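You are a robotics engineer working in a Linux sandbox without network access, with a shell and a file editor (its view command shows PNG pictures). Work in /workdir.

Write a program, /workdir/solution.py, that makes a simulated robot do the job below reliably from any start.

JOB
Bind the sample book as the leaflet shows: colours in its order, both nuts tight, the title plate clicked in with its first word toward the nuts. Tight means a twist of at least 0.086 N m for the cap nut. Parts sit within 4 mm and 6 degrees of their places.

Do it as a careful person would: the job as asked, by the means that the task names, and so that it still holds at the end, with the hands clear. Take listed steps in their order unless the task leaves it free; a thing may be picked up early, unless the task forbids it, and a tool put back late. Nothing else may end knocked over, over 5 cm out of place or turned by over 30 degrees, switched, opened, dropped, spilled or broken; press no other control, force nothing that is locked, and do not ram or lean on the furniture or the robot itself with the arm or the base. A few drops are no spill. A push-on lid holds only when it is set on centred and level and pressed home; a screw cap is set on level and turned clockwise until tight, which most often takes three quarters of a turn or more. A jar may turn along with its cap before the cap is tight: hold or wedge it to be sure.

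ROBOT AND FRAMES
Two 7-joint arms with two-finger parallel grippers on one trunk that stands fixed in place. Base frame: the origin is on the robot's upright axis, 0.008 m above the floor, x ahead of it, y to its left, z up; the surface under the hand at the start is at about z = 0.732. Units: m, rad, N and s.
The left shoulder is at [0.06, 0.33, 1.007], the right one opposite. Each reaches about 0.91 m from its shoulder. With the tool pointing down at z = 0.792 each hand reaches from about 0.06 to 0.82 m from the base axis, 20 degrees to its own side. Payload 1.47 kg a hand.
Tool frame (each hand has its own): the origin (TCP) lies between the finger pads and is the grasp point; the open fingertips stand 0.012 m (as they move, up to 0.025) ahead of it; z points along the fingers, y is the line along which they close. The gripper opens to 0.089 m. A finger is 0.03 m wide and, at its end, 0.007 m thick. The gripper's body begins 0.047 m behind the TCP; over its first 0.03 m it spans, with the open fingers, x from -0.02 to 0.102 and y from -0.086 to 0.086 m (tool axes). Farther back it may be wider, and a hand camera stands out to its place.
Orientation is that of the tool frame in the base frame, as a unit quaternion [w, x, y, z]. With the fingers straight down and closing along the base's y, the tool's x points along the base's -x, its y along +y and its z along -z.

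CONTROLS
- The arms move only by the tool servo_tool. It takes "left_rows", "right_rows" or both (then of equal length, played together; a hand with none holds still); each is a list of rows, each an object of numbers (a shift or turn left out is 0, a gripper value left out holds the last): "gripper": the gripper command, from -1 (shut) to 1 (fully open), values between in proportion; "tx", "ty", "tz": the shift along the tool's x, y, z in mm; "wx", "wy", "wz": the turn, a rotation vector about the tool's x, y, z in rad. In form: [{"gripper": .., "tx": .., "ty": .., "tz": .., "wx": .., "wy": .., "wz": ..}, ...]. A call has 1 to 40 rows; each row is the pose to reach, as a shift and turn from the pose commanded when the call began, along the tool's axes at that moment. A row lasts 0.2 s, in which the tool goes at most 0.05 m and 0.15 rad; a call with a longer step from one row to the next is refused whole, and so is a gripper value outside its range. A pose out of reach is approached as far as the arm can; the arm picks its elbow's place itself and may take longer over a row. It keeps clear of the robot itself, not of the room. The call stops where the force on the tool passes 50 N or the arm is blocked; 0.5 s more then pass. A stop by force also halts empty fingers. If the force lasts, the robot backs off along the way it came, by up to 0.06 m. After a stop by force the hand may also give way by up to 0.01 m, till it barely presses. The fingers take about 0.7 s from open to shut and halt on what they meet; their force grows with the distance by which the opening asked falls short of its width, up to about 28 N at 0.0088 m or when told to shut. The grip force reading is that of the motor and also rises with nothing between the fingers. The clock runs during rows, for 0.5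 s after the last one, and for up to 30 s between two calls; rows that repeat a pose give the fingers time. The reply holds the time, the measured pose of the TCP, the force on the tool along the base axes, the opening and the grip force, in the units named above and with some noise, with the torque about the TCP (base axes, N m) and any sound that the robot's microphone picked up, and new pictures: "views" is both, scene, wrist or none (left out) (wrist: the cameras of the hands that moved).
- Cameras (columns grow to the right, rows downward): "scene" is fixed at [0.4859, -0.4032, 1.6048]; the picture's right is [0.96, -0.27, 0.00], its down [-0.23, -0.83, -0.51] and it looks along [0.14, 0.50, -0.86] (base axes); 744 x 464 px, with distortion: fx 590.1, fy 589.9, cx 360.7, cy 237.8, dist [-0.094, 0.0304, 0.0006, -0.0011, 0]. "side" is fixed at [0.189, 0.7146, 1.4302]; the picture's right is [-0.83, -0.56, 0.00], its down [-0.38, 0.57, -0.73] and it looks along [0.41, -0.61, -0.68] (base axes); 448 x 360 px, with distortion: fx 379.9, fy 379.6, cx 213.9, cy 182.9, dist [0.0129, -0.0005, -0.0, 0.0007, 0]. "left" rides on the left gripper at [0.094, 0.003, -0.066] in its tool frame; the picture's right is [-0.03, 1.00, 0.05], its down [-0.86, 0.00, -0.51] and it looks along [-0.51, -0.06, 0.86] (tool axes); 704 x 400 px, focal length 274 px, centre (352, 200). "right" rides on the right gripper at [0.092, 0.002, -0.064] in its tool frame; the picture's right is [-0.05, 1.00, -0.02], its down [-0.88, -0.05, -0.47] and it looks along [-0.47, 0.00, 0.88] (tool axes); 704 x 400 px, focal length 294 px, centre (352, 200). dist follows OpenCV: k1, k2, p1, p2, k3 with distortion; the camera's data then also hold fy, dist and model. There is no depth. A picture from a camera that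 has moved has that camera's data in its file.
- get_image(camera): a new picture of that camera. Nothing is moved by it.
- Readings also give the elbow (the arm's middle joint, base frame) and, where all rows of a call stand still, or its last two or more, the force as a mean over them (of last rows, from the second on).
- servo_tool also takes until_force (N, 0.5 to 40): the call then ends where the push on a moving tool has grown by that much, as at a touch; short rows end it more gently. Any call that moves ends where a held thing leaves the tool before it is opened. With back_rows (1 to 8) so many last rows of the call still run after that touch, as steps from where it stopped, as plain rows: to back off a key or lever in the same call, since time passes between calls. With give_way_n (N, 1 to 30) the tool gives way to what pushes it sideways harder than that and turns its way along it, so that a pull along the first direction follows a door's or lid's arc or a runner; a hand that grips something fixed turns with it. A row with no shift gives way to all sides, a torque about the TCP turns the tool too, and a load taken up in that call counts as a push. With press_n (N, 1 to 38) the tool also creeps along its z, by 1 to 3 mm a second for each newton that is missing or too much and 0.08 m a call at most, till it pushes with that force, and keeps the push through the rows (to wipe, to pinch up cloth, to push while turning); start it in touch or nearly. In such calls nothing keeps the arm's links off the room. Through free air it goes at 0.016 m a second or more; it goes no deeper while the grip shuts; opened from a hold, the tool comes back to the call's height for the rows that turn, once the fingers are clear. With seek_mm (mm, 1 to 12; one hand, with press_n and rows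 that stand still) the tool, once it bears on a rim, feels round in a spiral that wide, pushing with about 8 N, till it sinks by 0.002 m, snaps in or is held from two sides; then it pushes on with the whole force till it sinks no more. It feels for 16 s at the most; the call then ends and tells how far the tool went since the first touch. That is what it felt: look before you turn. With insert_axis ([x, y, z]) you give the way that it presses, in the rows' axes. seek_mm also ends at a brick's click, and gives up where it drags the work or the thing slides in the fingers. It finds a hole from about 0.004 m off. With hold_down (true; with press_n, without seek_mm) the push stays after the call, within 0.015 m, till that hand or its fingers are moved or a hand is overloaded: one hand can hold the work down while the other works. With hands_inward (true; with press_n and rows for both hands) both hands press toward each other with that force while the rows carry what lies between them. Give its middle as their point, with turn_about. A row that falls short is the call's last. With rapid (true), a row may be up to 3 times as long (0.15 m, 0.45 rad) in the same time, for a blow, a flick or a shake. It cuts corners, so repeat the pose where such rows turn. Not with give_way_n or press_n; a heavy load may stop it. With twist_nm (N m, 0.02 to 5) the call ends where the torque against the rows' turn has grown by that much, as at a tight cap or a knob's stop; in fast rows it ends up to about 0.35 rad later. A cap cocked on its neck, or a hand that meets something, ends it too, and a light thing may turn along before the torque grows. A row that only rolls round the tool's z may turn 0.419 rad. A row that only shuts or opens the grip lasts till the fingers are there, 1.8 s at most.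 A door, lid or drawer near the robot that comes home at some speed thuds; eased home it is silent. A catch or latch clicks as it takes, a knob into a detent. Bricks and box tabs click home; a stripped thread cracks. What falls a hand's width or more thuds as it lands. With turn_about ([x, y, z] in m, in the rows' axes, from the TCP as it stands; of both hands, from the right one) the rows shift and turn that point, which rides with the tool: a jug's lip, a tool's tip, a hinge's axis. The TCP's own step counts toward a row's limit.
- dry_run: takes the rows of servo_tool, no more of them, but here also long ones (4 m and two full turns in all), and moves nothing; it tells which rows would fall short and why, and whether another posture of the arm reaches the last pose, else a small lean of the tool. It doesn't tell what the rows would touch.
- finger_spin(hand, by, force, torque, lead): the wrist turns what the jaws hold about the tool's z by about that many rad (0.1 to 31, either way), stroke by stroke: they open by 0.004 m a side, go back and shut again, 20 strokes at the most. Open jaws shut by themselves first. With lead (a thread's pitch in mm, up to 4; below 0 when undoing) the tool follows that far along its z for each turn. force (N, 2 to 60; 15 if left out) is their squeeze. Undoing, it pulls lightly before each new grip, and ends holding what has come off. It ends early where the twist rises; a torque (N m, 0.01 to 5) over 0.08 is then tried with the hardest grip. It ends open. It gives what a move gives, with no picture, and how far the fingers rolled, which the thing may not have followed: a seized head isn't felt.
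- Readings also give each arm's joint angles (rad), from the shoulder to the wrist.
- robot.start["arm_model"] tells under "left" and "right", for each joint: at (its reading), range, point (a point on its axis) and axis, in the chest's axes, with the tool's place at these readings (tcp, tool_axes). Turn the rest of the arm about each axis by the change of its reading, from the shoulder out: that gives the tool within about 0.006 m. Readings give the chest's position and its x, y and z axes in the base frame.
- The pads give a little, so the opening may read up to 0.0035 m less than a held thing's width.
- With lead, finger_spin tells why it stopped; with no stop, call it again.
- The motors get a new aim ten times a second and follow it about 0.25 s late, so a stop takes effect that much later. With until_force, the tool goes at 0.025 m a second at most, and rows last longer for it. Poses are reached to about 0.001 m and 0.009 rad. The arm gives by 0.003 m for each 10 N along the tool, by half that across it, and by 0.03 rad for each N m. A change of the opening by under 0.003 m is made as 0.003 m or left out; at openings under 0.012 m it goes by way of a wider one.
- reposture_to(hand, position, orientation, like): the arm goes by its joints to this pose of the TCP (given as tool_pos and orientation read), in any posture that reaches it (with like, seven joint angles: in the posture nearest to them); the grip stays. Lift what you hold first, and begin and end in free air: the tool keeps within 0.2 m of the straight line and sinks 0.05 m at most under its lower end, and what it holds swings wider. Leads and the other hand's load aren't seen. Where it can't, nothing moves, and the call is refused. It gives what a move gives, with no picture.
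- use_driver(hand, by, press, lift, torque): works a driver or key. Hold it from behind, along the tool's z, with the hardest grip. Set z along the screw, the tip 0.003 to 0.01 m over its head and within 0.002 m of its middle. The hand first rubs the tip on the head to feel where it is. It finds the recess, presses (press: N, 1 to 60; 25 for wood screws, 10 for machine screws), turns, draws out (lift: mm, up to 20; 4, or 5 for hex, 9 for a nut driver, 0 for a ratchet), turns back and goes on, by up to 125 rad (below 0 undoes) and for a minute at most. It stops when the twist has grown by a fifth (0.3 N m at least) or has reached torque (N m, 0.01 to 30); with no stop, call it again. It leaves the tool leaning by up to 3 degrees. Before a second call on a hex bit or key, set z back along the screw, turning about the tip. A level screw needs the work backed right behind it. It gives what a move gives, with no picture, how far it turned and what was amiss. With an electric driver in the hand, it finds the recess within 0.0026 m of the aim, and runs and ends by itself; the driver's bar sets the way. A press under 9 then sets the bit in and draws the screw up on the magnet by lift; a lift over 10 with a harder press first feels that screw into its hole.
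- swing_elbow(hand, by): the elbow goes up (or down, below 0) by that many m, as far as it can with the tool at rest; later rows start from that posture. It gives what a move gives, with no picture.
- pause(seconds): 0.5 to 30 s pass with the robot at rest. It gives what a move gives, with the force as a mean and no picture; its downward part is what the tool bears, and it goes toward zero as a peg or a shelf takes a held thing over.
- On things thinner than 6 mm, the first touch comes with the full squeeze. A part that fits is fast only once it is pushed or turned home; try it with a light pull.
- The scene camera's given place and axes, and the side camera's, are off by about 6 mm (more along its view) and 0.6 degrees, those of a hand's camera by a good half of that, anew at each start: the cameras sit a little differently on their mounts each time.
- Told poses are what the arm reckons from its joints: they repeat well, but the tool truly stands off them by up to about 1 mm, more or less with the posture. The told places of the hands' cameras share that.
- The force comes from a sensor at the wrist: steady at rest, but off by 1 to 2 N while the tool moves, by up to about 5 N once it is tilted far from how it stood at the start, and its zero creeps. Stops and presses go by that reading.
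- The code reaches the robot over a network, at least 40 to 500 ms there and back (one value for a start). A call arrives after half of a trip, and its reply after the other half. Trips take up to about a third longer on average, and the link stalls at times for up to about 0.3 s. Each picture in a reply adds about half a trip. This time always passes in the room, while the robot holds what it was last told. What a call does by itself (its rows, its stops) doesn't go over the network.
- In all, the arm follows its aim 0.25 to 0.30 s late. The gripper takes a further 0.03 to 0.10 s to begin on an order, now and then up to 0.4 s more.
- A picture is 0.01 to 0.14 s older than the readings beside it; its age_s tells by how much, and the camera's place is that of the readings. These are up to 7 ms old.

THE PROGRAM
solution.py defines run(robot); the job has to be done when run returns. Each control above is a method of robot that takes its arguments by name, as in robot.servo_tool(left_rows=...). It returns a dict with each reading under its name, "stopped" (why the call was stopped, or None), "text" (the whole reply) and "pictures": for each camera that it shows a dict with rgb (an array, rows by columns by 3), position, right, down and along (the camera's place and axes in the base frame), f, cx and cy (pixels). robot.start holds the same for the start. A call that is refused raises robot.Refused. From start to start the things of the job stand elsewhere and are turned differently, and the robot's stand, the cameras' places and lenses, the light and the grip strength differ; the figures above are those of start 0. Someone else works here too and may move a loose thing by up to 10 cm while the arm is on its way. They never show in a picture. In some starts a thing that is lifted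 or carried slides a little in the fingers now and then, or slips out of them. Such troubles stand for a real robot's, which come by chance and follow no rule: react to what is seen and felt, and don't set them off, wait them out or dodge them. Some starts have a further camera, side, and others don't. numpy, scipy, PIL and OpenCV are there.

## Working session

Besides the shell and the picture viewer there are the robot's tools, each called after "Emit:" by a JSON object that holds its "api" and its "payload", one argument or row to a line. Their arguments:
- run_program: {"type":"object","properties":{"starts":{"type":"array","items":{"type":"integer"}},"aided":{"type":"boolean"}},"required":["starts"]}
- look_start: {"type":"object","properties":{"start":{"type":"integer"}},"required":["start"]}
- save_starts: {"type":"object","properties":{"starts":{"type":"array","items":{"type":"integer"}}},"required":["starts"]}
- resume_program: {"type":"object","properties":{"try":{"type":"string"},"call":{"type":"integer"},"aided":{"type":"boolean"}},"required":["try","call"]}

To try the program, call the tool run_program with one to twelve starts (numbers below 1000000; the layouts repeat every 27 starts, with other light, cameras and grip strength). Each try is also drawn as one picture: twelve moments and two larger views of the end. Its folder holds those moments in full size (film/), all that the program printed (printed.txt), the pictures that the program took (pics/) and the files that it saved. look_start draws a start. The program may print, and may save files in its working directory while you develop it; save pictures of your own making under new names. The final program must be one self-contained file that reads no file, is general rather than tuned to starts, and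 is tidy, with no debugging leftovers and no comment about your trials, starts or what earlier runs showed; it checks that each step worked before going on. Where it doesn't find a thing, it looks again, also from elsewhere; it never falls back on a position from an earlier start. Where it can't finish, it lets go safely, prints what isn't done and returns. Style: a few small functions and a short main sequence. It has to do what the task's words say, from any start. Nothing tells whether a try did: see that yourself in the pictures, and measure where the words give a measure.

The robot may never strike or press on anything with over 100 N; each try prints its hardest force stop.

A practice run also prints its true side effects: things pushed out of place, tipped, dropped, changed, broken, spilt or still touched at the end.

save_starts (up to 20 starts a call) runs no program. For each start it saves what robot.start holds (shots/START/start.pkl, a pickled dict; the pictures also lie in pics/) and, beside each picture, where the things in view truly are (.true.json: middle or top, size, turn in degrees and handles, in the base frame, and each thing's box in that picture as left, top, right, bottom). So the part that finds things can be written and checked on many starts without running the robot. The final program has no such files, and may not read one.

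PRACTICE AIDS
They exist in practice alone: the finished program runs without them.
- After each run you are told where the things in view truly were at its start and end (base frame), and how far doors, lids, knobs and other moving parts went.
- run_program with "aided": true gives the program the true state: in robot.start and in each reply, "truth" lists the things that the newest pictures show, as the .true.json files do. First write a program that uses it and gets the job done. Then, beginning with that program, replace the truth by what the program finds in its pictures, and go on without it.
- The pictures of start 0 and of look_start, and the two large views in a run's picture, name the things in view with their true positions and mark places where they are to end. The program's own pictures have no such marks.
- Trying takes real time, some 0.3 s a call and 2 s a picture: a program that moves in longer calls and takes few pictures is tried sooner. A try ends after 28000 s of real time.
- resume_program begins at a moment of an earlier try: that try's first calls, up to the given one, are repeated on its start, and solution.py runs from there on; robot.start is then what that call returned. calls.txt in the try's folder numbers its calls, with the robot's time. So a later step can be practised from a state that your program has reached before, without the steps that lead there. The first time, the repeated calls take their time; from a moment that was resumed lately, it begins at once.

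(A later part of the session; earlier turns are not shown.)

```bash
cd /workdir && ls && cat build.sh && wc src/*.py && cat src/a_core.py src/b_view.py src/c_vision.py
```

```text
ba.py
bak
bias.py
boards.py
bq.py
build.sh
c.sh
c0.npy
cache.py
calls.py
d.sh
dev0.py
devtail.py
dims.py
dt.py
dv.py
ed.py
endpic.py
fb.py
fd.py
fd2.py
fd3.py
fd4.py
fq.py
hb.py
hq.py
hv.py
hv2.py
iq.py
jl.py
lastpics.py
lefts.py
ng.py
nq.py
nutdim.py
nutt2.py
nuttest.py
nv.py
off.py
over.py
pics
pq.py
pv.py
reach.py
restore.py
runs
shots
slips.py
solution.py
src
start0
state.py
sv.py
t1.py
t2.py
t3.py
t4.py
t5.py
tc.py
td.py
td2.py
te.py
te2.py
titletest.py
tl.py
tq.py
tt.py
tv.py
util.py
v
vis.py
#!/bin/bash
# build.sh            : the final file
# build.sh dev [hook] : with logging; the hook acts in aided runs only
cd /workdir
if [ "$1" = dev ]; then cat src/*.py $2 devtail.py > solution.py
else cat src/*.py | grep -vE 'file=DBG|^\s*rep\(' > solution.py; fi
python -c "import ast;ast.parse(open('solution.py').read())"; wc -l solution.py
   68   360  2313 src/a_core.py
   58   302  2621 src/b_view.py
  411  2777 20341 src/c_vision.py
  109   628  5353 src/d_arm.py
  487  2840 23005 src/e_job.py
  183  1070  8622 src/f_nuts.py
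   73   290  2936 src/g_main.py
 1389  8267 65191 total
"""Binds the sample book: leaves and spacers in the leaflet's order, cover, strip, nuts and title plate.

Poses are 4 x 4 matrices in the base frame. A part's frame lies on its underside, midway between its
holes, with x toward the book's free end. A hand's frame is its tool frame turned over, so that z
points up when the fingers point down, and x points away from the hand's camera.
"""
from copy import copy
from dataclasses import dataclass, replace
from itertools import chain

import cv2
import numpy as np
from numpy.linalg import inv, norm
from scipy.optimize import linear_sum_assignment
from scipy.spatial.transform import Rotation

MM = 0.001
QUARTER = np.pi / 2
TURNED_OVER = np.diag([-1.0, 1.0, -1.0, 1.0])
FULL_OPENING = 0.0888
NOMINAL_TABLE = 0.74
UPRIGHT_REACH = 0.705  # from the shoulder, with the fingers pointing down
TRAVEL = 0.115  # the height over the table at which a loaded hand clears everything
THREAD_PITCH = 0.8  # mm
TIGHT = 0.11  # N m, safely over the 0.086 asked for
ELBOW_UP = [0.2, 0.0, 0.0, 2.0, 0.0, 1.2, -1.5]
LOOKING_AHEAD = [0.5, 0.3, -0.2, 1.8, 0.0, 0.5, -2.6]


class Trouble(Exception):
    """A step that did not work."""


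# ---------------------------------------------------------------- geometry

def frame(x=0.0, y=0.0, z=0.0, yaw=0.0, pitch=0.0, roll=0.0):
    (cy, cp, cr), (sy, sp, sr) = np.cos([yaw, pitch, roll]), np.sin([yaw, pitch, roll])
    return np.array([[cy * cp, cy * sp * sr - sy * cr, cy * sp * cr + sy * sr, x],
                     [sy * cp, sy * sp * sr + cy * cr, sy * sp * cr - cy * sr, y],
                     [-sp, cp * sr, cp * cr, z],
                     [0.0, 0.0, 0.0, 1.0]])


def coordinates(pose):
    yaw, roll = np.arctan2(pose[1, 0], pose[0, 0]), np.arctan2(pose[2, 1], pose[2, 2])
    return np.r_[pose[:3, 3], yaw, np.arctan2(-pose[2, 0], norm(pose[:2, 0])), roll]


def apply(pose, points):
    return np.asarray(points) @ pose[:3, :3].T + pose[:3, 3]


def raised(pose, height):
    return frame(z=height) @ pose


def unrolled(pose):
    return frame(*coordinates(pose)[:5])


def wrapped(angle):
    return (angle + np.pi) % (2 * np.pi) - np.pi


def fingertip(opening):
    """How far the fingertips stand beyond the tool's centre at this opening."""
    return np.sqrt(0.055 ** 2 - (opening / 2 - 0.009) ** 2) - 0.030


# ---------------------------------------------------------------- pictures

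class View:
    """One picture of a hand's camera."""

    def __init__(self, picture, arm):
        self.arm, self.hand, self.opening, self.held = arm, arm.pose, arm.opening, arm.held
        self.told = frame(*picture["position"])
        self.told[:3, :3] = Rotation.from_matrix(np.c_[picture["right"], picture["down"], picture["along"]]).as_matrix()
        self.focal, self.middle = picture["f"], np.array([picture["cx"], picture["cy"]]) - 0.5
        self.rgb = cv2.GaussianBlur(np.asarray(picture["rgb"], np.float32) / 255, (0, 0), 0.6)
        self.lab = cv2.cvtColor(self.rgb, cv2.COLOR_RGB2Lab)

    @property
    def pose(self):
        return self.told @ self.arm.camera_error

    def within(self, pose):
        """The same view, placed in the frame of this pose."""
        view = copy(self)
        view.told, view.hand = inv(pose) @ self.told, inv(pose) @ self.hand
        return view

    def pixels(self, points, nudge=np.eye(4)):
        local = apply(inv(self.pose @ nudge), points)
        return self.focal * local[..., :2] / np.maximum(local[..., 2:], MM) + self.middle

    def point(self, pixels, height):
        """Where the rays through these pixels meet a level plane."""
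        flat = (np.asarray(pixels, float) - self.middle) / self.focal
        rays = flat @ self.pose[:3, :2].T + self.pose[:3, 2]
        return self.pose[:3, 3] + rays * (height - self.pose[2, 3]) / rays[..., 2:]

    def shows(self, points):
        """Which points lie within the picture and not behind the fingers or what they hold."""
        seen = (np.abs(self.pixels(points) - self.middle) < self.middle - 3).all(-1)
        eye = apply(inv(self.hand), self.pose[:3, 3])
        rays = apply(inv(self.hand), points) - eye
        for x in (-0.016, 0.0, 0.016):
            share = (x - eye[0]) / np.maximum(rays[..., 0], 1e-6)
            out = np.abs(eye[1] + share * rays[..., 1]) - self.opening / 2
            up = eye[2] + share * rays[..., 2] + fingertip(self.opening)
            seen &= ~((share < 1) & (up > -0.003) & (out > -0.001) & (out < 0.010 + 0.5 * up))
        if self.held:
            share = (self.held.pose[2, 3] - eye[2]) / np.minimum(rays[..., 2], -1e-6)
            seen &= (share > 0.85) | (self.held.gap(eye + share[..., None] * rays) > 0.003)
        return seen


def sample(image, pixels):
    return cv2.remap(image, np.float32(pixels), None, cv2.INTER_LINEAR, borderMode=cv2.BORDER_REPLICATE)


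def grid(pose, xs, ys):
    x, y = np.meshgrid(xs, ys)
    return apply(pose, np.dstack([x, y, 0 * x]))


# ---------------------------------------------------------------- shapes, in mm at nominal size

SLABS = {  # near end, far end, half width, thickness
    "back cover": (-10.3, 115.8, 26.6, 3.3),
    "front cover": (-10.3, 115.8, 26.6, 3.3),
    "leaf": (-10.4, 114.5, 26.0, 2.0),
    "spacer": (-10.4, 10.4, 26.0, 2.7),
    "brass strip": (-10.4, 10.4, 26.0, 3.7),
    "title plate": (-29.8, 29.8, 11.6, 3.5),
    "title frame": (-33.2, 33.2, 15.0, 2.0),
    "nut": (-7.6, 7.6, 7.6, 13.6),
}
POSTS = (-17.26, 17.26)
POST_RADIUS, POST_TOP, HOLE_RADIUS = 2.25, 51.8, 2.7
NUT_RADIUS, NUT_FACE, NUT_COLLAR, NUT_SHOULDER, NUT_TOP = 7.1, 6.8, 4.6, 3.4, 13.6
CLOTH_START, CLOTH_TOP = 14.6, 4.7
FRAME_MIDDLE, FRAME_TOP = 66.2, 5.3
TITLE_UNPRESSED = 3.3 * MM  # over the floor of its frame
PANELS = [(x, y, 0) for x in (176.7, 91.8) for y in (156, 78, 0, -78, -156)]  # lower edges of the leaflet's steps
LEAF_COUNT = 7


@dataclass
class Part:
    kind: str
    pose: np.ndarray
    unit: float  # metres for each nominal millimetre
    quality: float = 0.0
    colour: np.ndarray = None
    layers: tuple = ()  # what is threaded on its posts
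    nuts: int = 0  # how many of its posts are capped

    @property
    def middle(self):
        near, far, _, top = np.multiply(SLABS[self.kind], self.unit)
        return apply(self.pose, [(near + far) / 2, 0, top / 2 if self.kind == "nut" else 0])

    @property
    def height(self):
        return sum(SLABS[kind][3] for kind in (self.kind, *self.layers))

    @property
    def top(self):
        return self.pose @ frame(z=self.height * self.unit)

    def gap(self, points):
        """How far outside the part's outline the points lie."""
        near, far, half, _ = np.multiply(SLABS[self.kind], self.unit)
        local = apply(inv(self.pose), points)
        return np.max([near - local[..., 0], local[..., 0] - far, np.abs(local[..., 1]) - half], axis=0)

    def topped(self, kind):
        return replace(self, layers=(*self.layers, kind))


def line(a, b):
    """Points along an edge, each with the edge's direction."""
    a, b = np.array(a, float), np.array(b, float)
    count = int(np.clip(norm(b - a) / 1.5, 4, 20))
    return np.c_[np.linspace(a, b, count + 2)[1:-1], np.tile((b - a) / norm(b - a), (count, 1))]


def arc(x, y, z, radius, facing=0.0, span=2 * np.pi):
    count = int(span * (3 + radius / 2))
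    angle = facing + span * ((np.arange(count) + 0.5) / count - 0.5)
    c, s = np.cos(angle), np.sin(angle)
    return np.c_[x + radius * c, y + radius * s, z + 0 * c, -s, c, 0 * c]


def box(eye, near, far, half, low, top):
    """The four sides of a box: their upper edges, and the lower ones of those that face the eye."""
    sides = [((near, -half), (near, half), eye[0] < near), ((near, -half), (far, -half), eye[1] < -half),
             ((near, half), (far, half), eye[1] > half), ((far, -half), (far, half), eye[0] > far)]
    return [np.vstack([line((*a, z), (*b, z)) for z in {top, low if facing else top}]) for a, b, facing in sides]


def flanks(eye, y, radius, low, top):
    """The two outlines of an upright cylinder."""
    toward = np.arctan2(eye[1] - y, eye[0])
    graze = np.arccos(min(radius / np.hypot(eye[0], eye[1] - y), 1))
    feet = [(radius * np.cos(a), y + radius * np.sin(a)) for a in (toward - graze, toward + graze)]
    return np.vstack([line((*foot, low), (*foot, top)) for foot in feet])


def post(eye, y, foot):
    away = np.arctan2(y - eye[1], -eye[0])
    return np.vstack([flanks(eye, y, POST_RADIUS, foot, POST_TOP - 2), arc(0, y, POST_TOP, 1.2, away, 3),
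                      arc(0, y, foot, POST_RADIUS, away + np.pi, 2)])


def nut_edges(eye, upright):
    """The edges that stand out on a shiny cap nut as it stands, lies or stands on its head."""
    toward = np.arctan2(eye[1], eye[0])
    if upright > 0.7:
        return [arc(0, 0, NUT_TOP, NUT_FACE, facing, np.pi) for facing in (0, np.pi)]
    bore = [arc(0, 0, 0, POST_RADIUS)] if eye[2] < -0.4 * norm(eye[:2]) else []
    if upright < -0.7:
        return bore + [arc(0, 0, NUT_SHOULDER, NUT_RADIUS, toward + np.pi, np.pi), arc(0, 0, NUT_TOP, NUT_RADIUS, toward, np.pi)]
    streaks = [line((x, y, 5), (x, y, 12)) for x, y in arc(0, 0, 0, NUT_RADIUS, toward, 1.4)[::2, :2]]
    rims = [arc(0, 0, z, radius, toward + np.pi * facing, 2.0) for z, radius, facing in
            ((0, NUT_COLLAR, eye[2] < 0), (NUT_SHOULDER, NUT_RADIUS, False), (NUT_TOP, NUT_RADIUS, eye[2] > NUT_TOP))]
    return bore + rims + [flanks(eye, 0, NUT_RADIUS, NUT_SHOULDER + 1, NUT_TOP - 2), np.vstack(streaks)]


def edges(part, eye):
    """The part's edges as seen from the eye, feature by feature."""
    if part.kind == "nut":
        return nut_edges(eye, part.pose[2, 2])
    near, far, half, top = SLABS[part.kind]
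    holes = [arc(0, y, top, HOLE_RADIUS) for y in POSTS]
    outline = box(eye, near, far, half, 0, top)
    if part.kind == "leaf":
        cloth = box(eye, CLOTH_START, far - 0.6, half - 0.6, CLOTH_TOP - 0.7, CLOTH_TOP - 0.7)
        return [np.vstack(box(eye, near, CLOTH_START, half, 0, top)[:3])] + cloth + holes
    if part.kind == "front cover":
        rims = [box(eye, FRAME_MIDDLE - a, FRAME_MIDDLE + a, b, FRAME_TOP, FRAME_TOP) for a, b in ((33.2, 15), (30.1, 11.9))]
        return outline + [np.vstack(rim) for rim in rims] + [np.vstack(holes)]
    if part.kind == "title frame":
        return outline + box(eye, -30.1, 30.1, 11.9, top, top)
    if part.kind == "back cover":
        spine = box(eye, *SLABS["spacer"][:3], part.height, part.height)
        posts = [arc(0, y, part.height + NUT_TOP, NUT_RADIUS) for y in POSTS[:part.nuts]]
        posts += [post(eye, y, part.height) for y in POSTS[part.nuts:]]
        if "brass strip" in part.layers:
            return [spine[0], np.vstack(spine[1:3]), spine[3], np.vstack(posts)]
        return ([np.vstack(spine[:3])] if part.layers else outline) + posts
    return outline if part.kind == "title plate" else outline + holes


# ---------------------------------------------------------------- fitting shapes to pictures

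def visible_edges(view, part):
    """The edge points that the view shows, and the number of the feature that each belongs to."""
    features = edges(part, apply(inv(part.pose), view.pose[:3, 3]) / part.unit)
    points = np.vstack(features)
    numbers = np.repeat(np.arange(len(features)), [len(feature) for feature in features])
    seen = view.shows(apply(part.pose, points[:, :3] * part.unit))
    return points[seen], numbers[seen]


def projected(view, part, points):
    """Edge points as pixels, with unit vectors along and across the edge."""
    pixels = view.pixels(apply(part.pose, points[:, :3] * part.unit))
    along = view.pixels(apply(part.pose, (points[:, :3] + 0.1 * points[:, 3:]) * part.unit)) - pixels
    along /= norm(along, axis=1, keepdims=True) + 1e-12
    return pixels, along, along[:, ::-1] * [1, -1]


def contrast(view, spots, across, along):
    """How fast the colour changes at the spots in the direction across."""
    rise = sum(sample(view.lab, spots + (k * along + 0.75 * across)[:, None])
               - sample(view.lab, spots + (k * along - 0.75 * across)[:, None]) for k in (-1, 0, 1))
    return norm(rise, axis=2) / 4.5


def nearest_edges(view, pixels, along, across, reach):
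    """How far across from each pixel the picture has an edge, and how sure that is."""
    steps = np.arange(-2.5 * reach - 1, 2.5 * reach + 1.1, 0.5)
    strength = contrast(view, pixels[:, None] + steps[:, None] * across[:, None], across, along)
    before, here, after = strength[:, :-2], strength[:, 1:-1], strength[:, 2:]
    peak = (here > before) & (here >= after)
    offset = steps[1:-1] + 0.25 * peak * (after - before) / np.maximum(2 * here - before - after, 1e-6)
    sure = peak * here ** 2 / (here ** 2 + 4) * np.exp(-0.5 * (offset / reach) ** 2)
    best = np.arange(len(pixels)), (sure * here).argmax(1)
    return offset[best], sure[best]


def quality(views, part, shifts=np.zeros((1, 3))):
    """From 0 to 1 for each shift of the part: how well the pictures have edges along each of its features."""
    scores = []
    for view in views:
        points, numbers = visible_edges(view, part)
        if len(points) < 20:
            return np.zeros(len(shifts))
        _, along, across = projected(view, part, points)
        spots = view.pixels(apply(part.pose, points[:, None, :3] * part.unit) + shifts)
        good, bad = contrast(view, spots, across, along) ** 2, contrast(view, spots, along, across) ** 2
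        agreement = (good - bad) / (good + bad + 1)
        scores += [agreement[numbers == n].mean(0) for n in set(numbers) if (numbers == n).sum() >= 6]
    return np.exp(np.log(np.maximum(scores, 0.03)).mean(0)) if scores else np.zeros(len(shifts))


def scan(views, part, reach):
    """The part at the best of the places within reach that lie level with it."""
    steps = np.arange(-reach, reach + MM / 2, MM)
    shifts = grid(np.eye(4), steps, steps).reshape(-1, 3)
    scores = quality(views, part, shifts)
    return replace(part, pose=frame(*shifts[scores.argmax()]) @ part.pose, quality=scores.max())


def fit(views, part, spread, reach=3.0, calibrating=False):
    """The part, moved till its edges lie on those in the views.

    The spread tells how far off its six coordinates may be. When calibrating, the part's size
    and the error in the camera's place are found too.
    """
    camera_spread = [0.04] + [3 * MM] * 3 + [0.006] * 3
    spread = np.r_[spread, camera_spread if calibrating else np.zeros(7)]
    basis = np.diag(spread)[spread > 0]
    state = np.zeros(len(basis))

    def moved(change):
        return replace(part, pose=part.pose @ frame(*change[:6]), unit=part.unit * (1 + change[6]))

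    def pixels_after(view, points, change):
        there = moved(change)
        return view.pixels(apply(there.pose, points[:, :3] * there.unit), frame(*change[7:]))

    for width in np.r_[np.geomspace(reach, 0.8, 6), 0.8]:
        stiffness, pull, change = np.eye(len(basis)), -state, state @ basis
        for view in views:
            points = visible_edges(view, moved(change))[0]
            if len(points):
                pixels = pixels_after(view, points, change)
                _, along, across = projected(view, moved(change), points)
                offset, sure = nearest_edges(view, pixels, along, across, width)
                slopes = np.array([((pixels_after(view, points, change + 1e-3 * b) - pixels) * across).sum(1)
                                   for b in basis]) / 1e-3
                stiffness = stiffness + (slopes * sure) @ slopes.T / (3 * width) ** 2
                pull = pull + slopes @ (sure * offset) / (3 * width) ** 2
        state = state + np.linalg.solve(stiffness, pull)
    if calibrating:
        views[0].arm.camera_error = views[0].arm.camera_error @ frame(*(state @ basis)[7:])
    found = moved(state @ basis)
    return replace(found, quality=quality(views, found)[0])


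LYING_FLAT = (5 * MM, 5 * MM, 8 * MM, 0.08, 0, 0)
LYING_ASLANT = (4 * MM, 4 * MM, 6 * MM, 0.05, 0.2, 0.2)
ON_THE_TABLE = (3 * MM, 3 * MM, 0, 0.05, 0, 0)
IN_THE_FINGERS = (2 * MM, 0.5 * MM, MM, 0.01, 0.02, 0.01)
NUT_IN_THE_FINGERS = (0.7 * MM, 0.5 * MM, 1.5 * MM, 0, 0, 0)
SURE = 0.8
STANDING, ON_ITS_HEAD = [(0, 0)], [(0, np.pi)]
ON_ITS_SIDE = [(yaw, QUARTER) for yaw in np.radians(np.arange(0, 360, 10))]


def best(parts):
    return max(parts, key=lambda part: part.quality)


def refit(views, part, spread, enough, shifts):
    """Like fit, but if that is not good enough, it also starts from these shifted poses."""
    found = fit(views, part, spread, reach=4)
    if found.quality < enough:
        found = best([found] + [fit(views, replace(part, pose=part.pose @ shift), spread, reach=4) for shift in shifts])
    return fit(views, found, spread, reach=2)


def edge_field(view, points):
    """The picture's edges on a grid of points, as complex numbers of twice their normal's angle."""
    lab = cv2.GaussianBlur(sample(view.lab, view.pixels(points)), (0, 0), 0.7)
    rise = np.gradient(lab, axis=1) + 1j * np.gradient(lab, axis=0)
    return view.shows(points) * (rise ** 2).sum(2) / ((np.abs(rise) ** 2).sum(2) + 4)


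def outlines(view, height, length, kernel, yaws, most):
    """The poses at which a level outline stands out best; the kernel gives its edges as edge_field does."""
    cell = max(length / 80, 0.9 * MM)
    level = frame(*view.pose[:2, 3], height, coordinates(view.hand)[3])
    above = view.pose[2, 3] - height
    points = grid(level, np.arange(-0.2 * above, 1.25 * above, cell), np.arange(-1.25 * above, 1.25 * above, cell))
    margin = int(0.6 * length / cell) + 3
    field = np.pad(edge_field(view, points), margin)
    field = np.float32(np.dstack([field.real, field.imag]))
    y, x = np.mgrid[-margin:margin + 1, -margin:margin + 1]
    turned = [kernel((x + 1j * y) * np.exp(-1j * yaw), cell) * np.exp(2j * yaw) for yaw in yaws]
    scores = [cv2.matchTemplate(field, np.float32(np.dstack([k.real, k.imag])), cv2.TM_CCORR) for k in turned]
    score, yaw = np.max(scores, 0), np.take(yaws, np.argmax(scores, 0))
    for _ in range(most):
        _, top, _, (column, row) = cv2.minMaxLoc(score)
        if top < 0.3:
            return
        cv2.circle(score, (column, row), 15, 0, -1)
        yield frame(*points[row, column], coordinates(level)[3] + yaw[row, column])


def rectangles(view, height, length, width, most):
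    def kernel(cells, cell):
        u, v = np.abs(cells.real) - length / 2 / cell, np.abs(cells.imag) - width / 2 / cell
        ends, sides = np.exp(-u ** 2 / 4) * (v < 0), np.exp(-v ** 2 / 2) * (u < 0)
        return 0.4 * ends / ends.sum() - 0.6 * sides / sides.sum()

    return outlines(view, height, length, kernel, np.radians(np.arange(0, 180, 4)), most)


def rings(view, height, radius, most):
    def kernel(cells, cell):
        rim = np.exp(-(np.abs(cells) - radius / cell) ** 2 / 2)
        return rim / rim.sum() * np.exp(2j * np.angle(cells))

    return outlines(view, height, 2 * radius, kernel, [0.0], most)


def patch(view, part, xs, ys, z, image=None):
    """The picture's colours on a grid of the part's own points."""
    points = grid(part.pose @ frame(z=z * part.unit), np.multiply(xs, part.unit), np.multiply(ys, part.unit))
    return sample(view.rgb if image is None else image, view.pixels(points))


def whole(view, part):
    near, far, half, _ = np.multiply(SLABS[part.kind], part.unit)
    return view.shows(grid(part.pose, np.linspace(near, far, 8), np.linspace(-half, half, 5))).mean() > 0.9


def face_colour(view, part):
    near, far, _, top = SLABS[part.kind]
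    return np.median(patch(view, part, np.linspace(-7, 7, 9) + (near + far) / 2, np.linspace(-9, 9, 9), top), (0, 1))


def tilted(view, parts):
    """The best of these guesses at a level part, tilted if that suits the view clearly better."""
    level = best(parts)
    found = best([level] + [fit([view], part, LYING_ASLANT, reach=14) for part in parts])
    if found.quality > 0.4:
        middle = frame(*apply(inv(found.pose), found.middle))
        tilts = [middle @ frame(0, 0, 0, 0, *tilt) @ inv(middle) for tilt in ((-0.2, 0), (0.2, 0), (0, -0.25), (0, 0.25))]
        found = refit([view], found, LYING_ASLANT, SURE, tilts)
    better = found.quality > max(level.quality + 0.05, 0.86) and norm(found.middle - level.middle) < 0.025
    return found if better else level


def flat_parts(view, models, enough=SURE):
    """The parts that are like one of these like-sized models and lie at about their height."""
    near, far, half, _ = np.multiply(SLABS[models[0].kind], models[0].unit)
    top, found = models[0].height * models[0].unit, []
    for middle in rectangles(view, models[0].pose[2, 3] + top, *sorted([far - near, 2 * half], reverse=True), 12):
        if all(norm(middle[:2, 3] - other.middle[:2]) > half for other in found):
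            yaws = [QUARTER] if far - near < 2 * half else [0, np.pi]
            poses = [middle @ frame(yaw=yaw) @ frame(-(near + far) / 2, 0, -top) for yaw in yaws]
            guesses = [fit([view], replace(model, pose=pose), LYING_FLAT) for model in models for pose in poses]
            part = best(guesses)
            if 0.15 < part.quality < 0.92 and models[0].kind != "back cover":
                part = tilted(view, guesses)
            if part.quality > enough and whole(view, part):
                found.append(replace(part, colour=face_colour(view, part)))
    return found


def nut_at(views, middles, unit, attitudes):
    """The nut near one of these points, in whichever of the attitudes suits the views best."""
    poses = [frame(*middle, *attitude) @ frame(z=-unit * NUT_TOP / 2) for middle in middles for attitude in attitudes]
    return best(scan(views, Part("nut", pose, unit), 0.006) for pose in poses)


def likely_nuts(view, height, unit):
    nuts = [nut_at([view], [ring[:3, 3]], unit, STANDING) for ring in rings(view, height + 0.002, 7.5 * unit, 10)]
    return [nut for nut in nuts if nut.quality > 0.55]


def reading_along_x(view, plate):
    """Yields the plate if it bears the title, turned so that this reads along its x."""
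    title = cv2.putText(np.zeros((80, 560), np.uint8), "BOOK CLOTHS", (10, 60), cv2.FONT_HERSHEY_SIMPLEX, 2, 255, 8)
    x, y, columns, rows = cv2.boundingRect(title)
    title = cv2.resize(np.float32(title[y:y + rows, x:x + columns]), (188, 18), interpolation=cv2.INTER_AREA)
    title = cv2.GaussianBlur(np.pad(title, ((5, 5), (0, 0))), (0, 0), 2)

    def likeness(plate):
        face = patch(view, plate, np.arange(-28, 28.1, 0.25), np.arange(5, -5.1, -0.25), plate.height).mean(2)
        return cv2.matchTemplate(face.max(0) - face, title, cv2.TM_CCOEFF_NORMED).max()

    worse, better = sorted([plate, replace(plate, pose=plate.pose @ frame(yaw=np.pi))], key=likeness)
    if face_colour(view, plate).mean() > 0.45 and likeness(better) > max(0.48, likeness(worse) + 0.05):
        yield better


def title_plates(view, height, unit):
    plates = flat_parts(view, [Part("title plate", frame(z=height), unit)], 0.55)
    return [turned for plate in plates for turned in reading_along_x(view, plate)]


def tint(colour):
    """A colour's hue as a unit vector, which shrinks toward zero for greys."""
    chroma = colour - colour.mean(-1, keepdims=True)
    return chroma / np.maximum(norm(chroma, axis=-1, keepdims=True), 0.25 * colour.max(-1, keepdims=True) + 0.05)


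def brassy(colour):
    red, green, blue = colour + 0.02
    return np.log(green ** 2 / (red * blue)) > 0.33


def find_leaflet(view, table):
    """The standing leaflet, found by its pattern of drawings and blank paper."""
    ink = [np.add(panel, (*spot, 0)) for panel in PANELS for spot in ((37, 20), (30, 0), (24, -20))]
    ink += [(x, y, 0) for x in (-9, 42) for y in (10, -20, -50, -108, -182)] + [(-9, 100, 0), (-9, 190, 0)]
    paper = [np.add(panel, (*spot, 0)) for panel in PANELS for spot in ((60, -22), (8, 25), (4, 0))]
    paper += [(6, y, 0) for y in range(-190, 110, 40)] + [(60, 180, 0), (65, -55, 0), (45, -78, 0)]
    points, pattern = np.vstack(ink + paper) * MM, np.r_[np.zeros(len(ink)), np.ones(len(paper))]
    feet = grid(frame(z=table), np.arange(0.68, 1.02, 0.005), np.arange(-0.25, 0.4, 0.008)).reshape(-1, 3)
    blank = cv2.GaussianBlur(view.rgb.min(2), (0, 0), 1.5)
    guesses = []
    for yaw in np.arange(-0.4, 0.41, 0.04):
        for size in (0.94, 0.98, 1.02, 1.06):
            leaning = frame(yaw=yaw, pitch=-1.055)
            values = sample(blank, view.pixels(feet[:, None] + apply(leaning, points * size)))
            match = values @ (pattern - pattern.mean()) / ((values.std(1) + 0.02) * pattern.std() * len(pattern))
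            guesses.append(Part("leaflet", frame(*feet[match.argmax()]) @ leaning, size * MM, match.max()))
    return best(guesses)


def leaflet_colours(view, leaflet):
    """The colour of the leaf that each step adds: the deepest in its drawing, against the paper's white."""
    colours = []
    for x, y, _ in PANELS[1:LEAF_COUNT + 1]:
        pixels = patch(view, leaflet, x + np.arange(24, 62), y + np.arange(-28, 10), 0).reshape(-1, 3)
        pixels, share = pixels[pixels.min(1).argsort()], len(pixels) // 6
        colours.append(np.median(pixels[:share], 0) / np.median(pixels[-share // 2:], 0))
    return np.array(colours)
```

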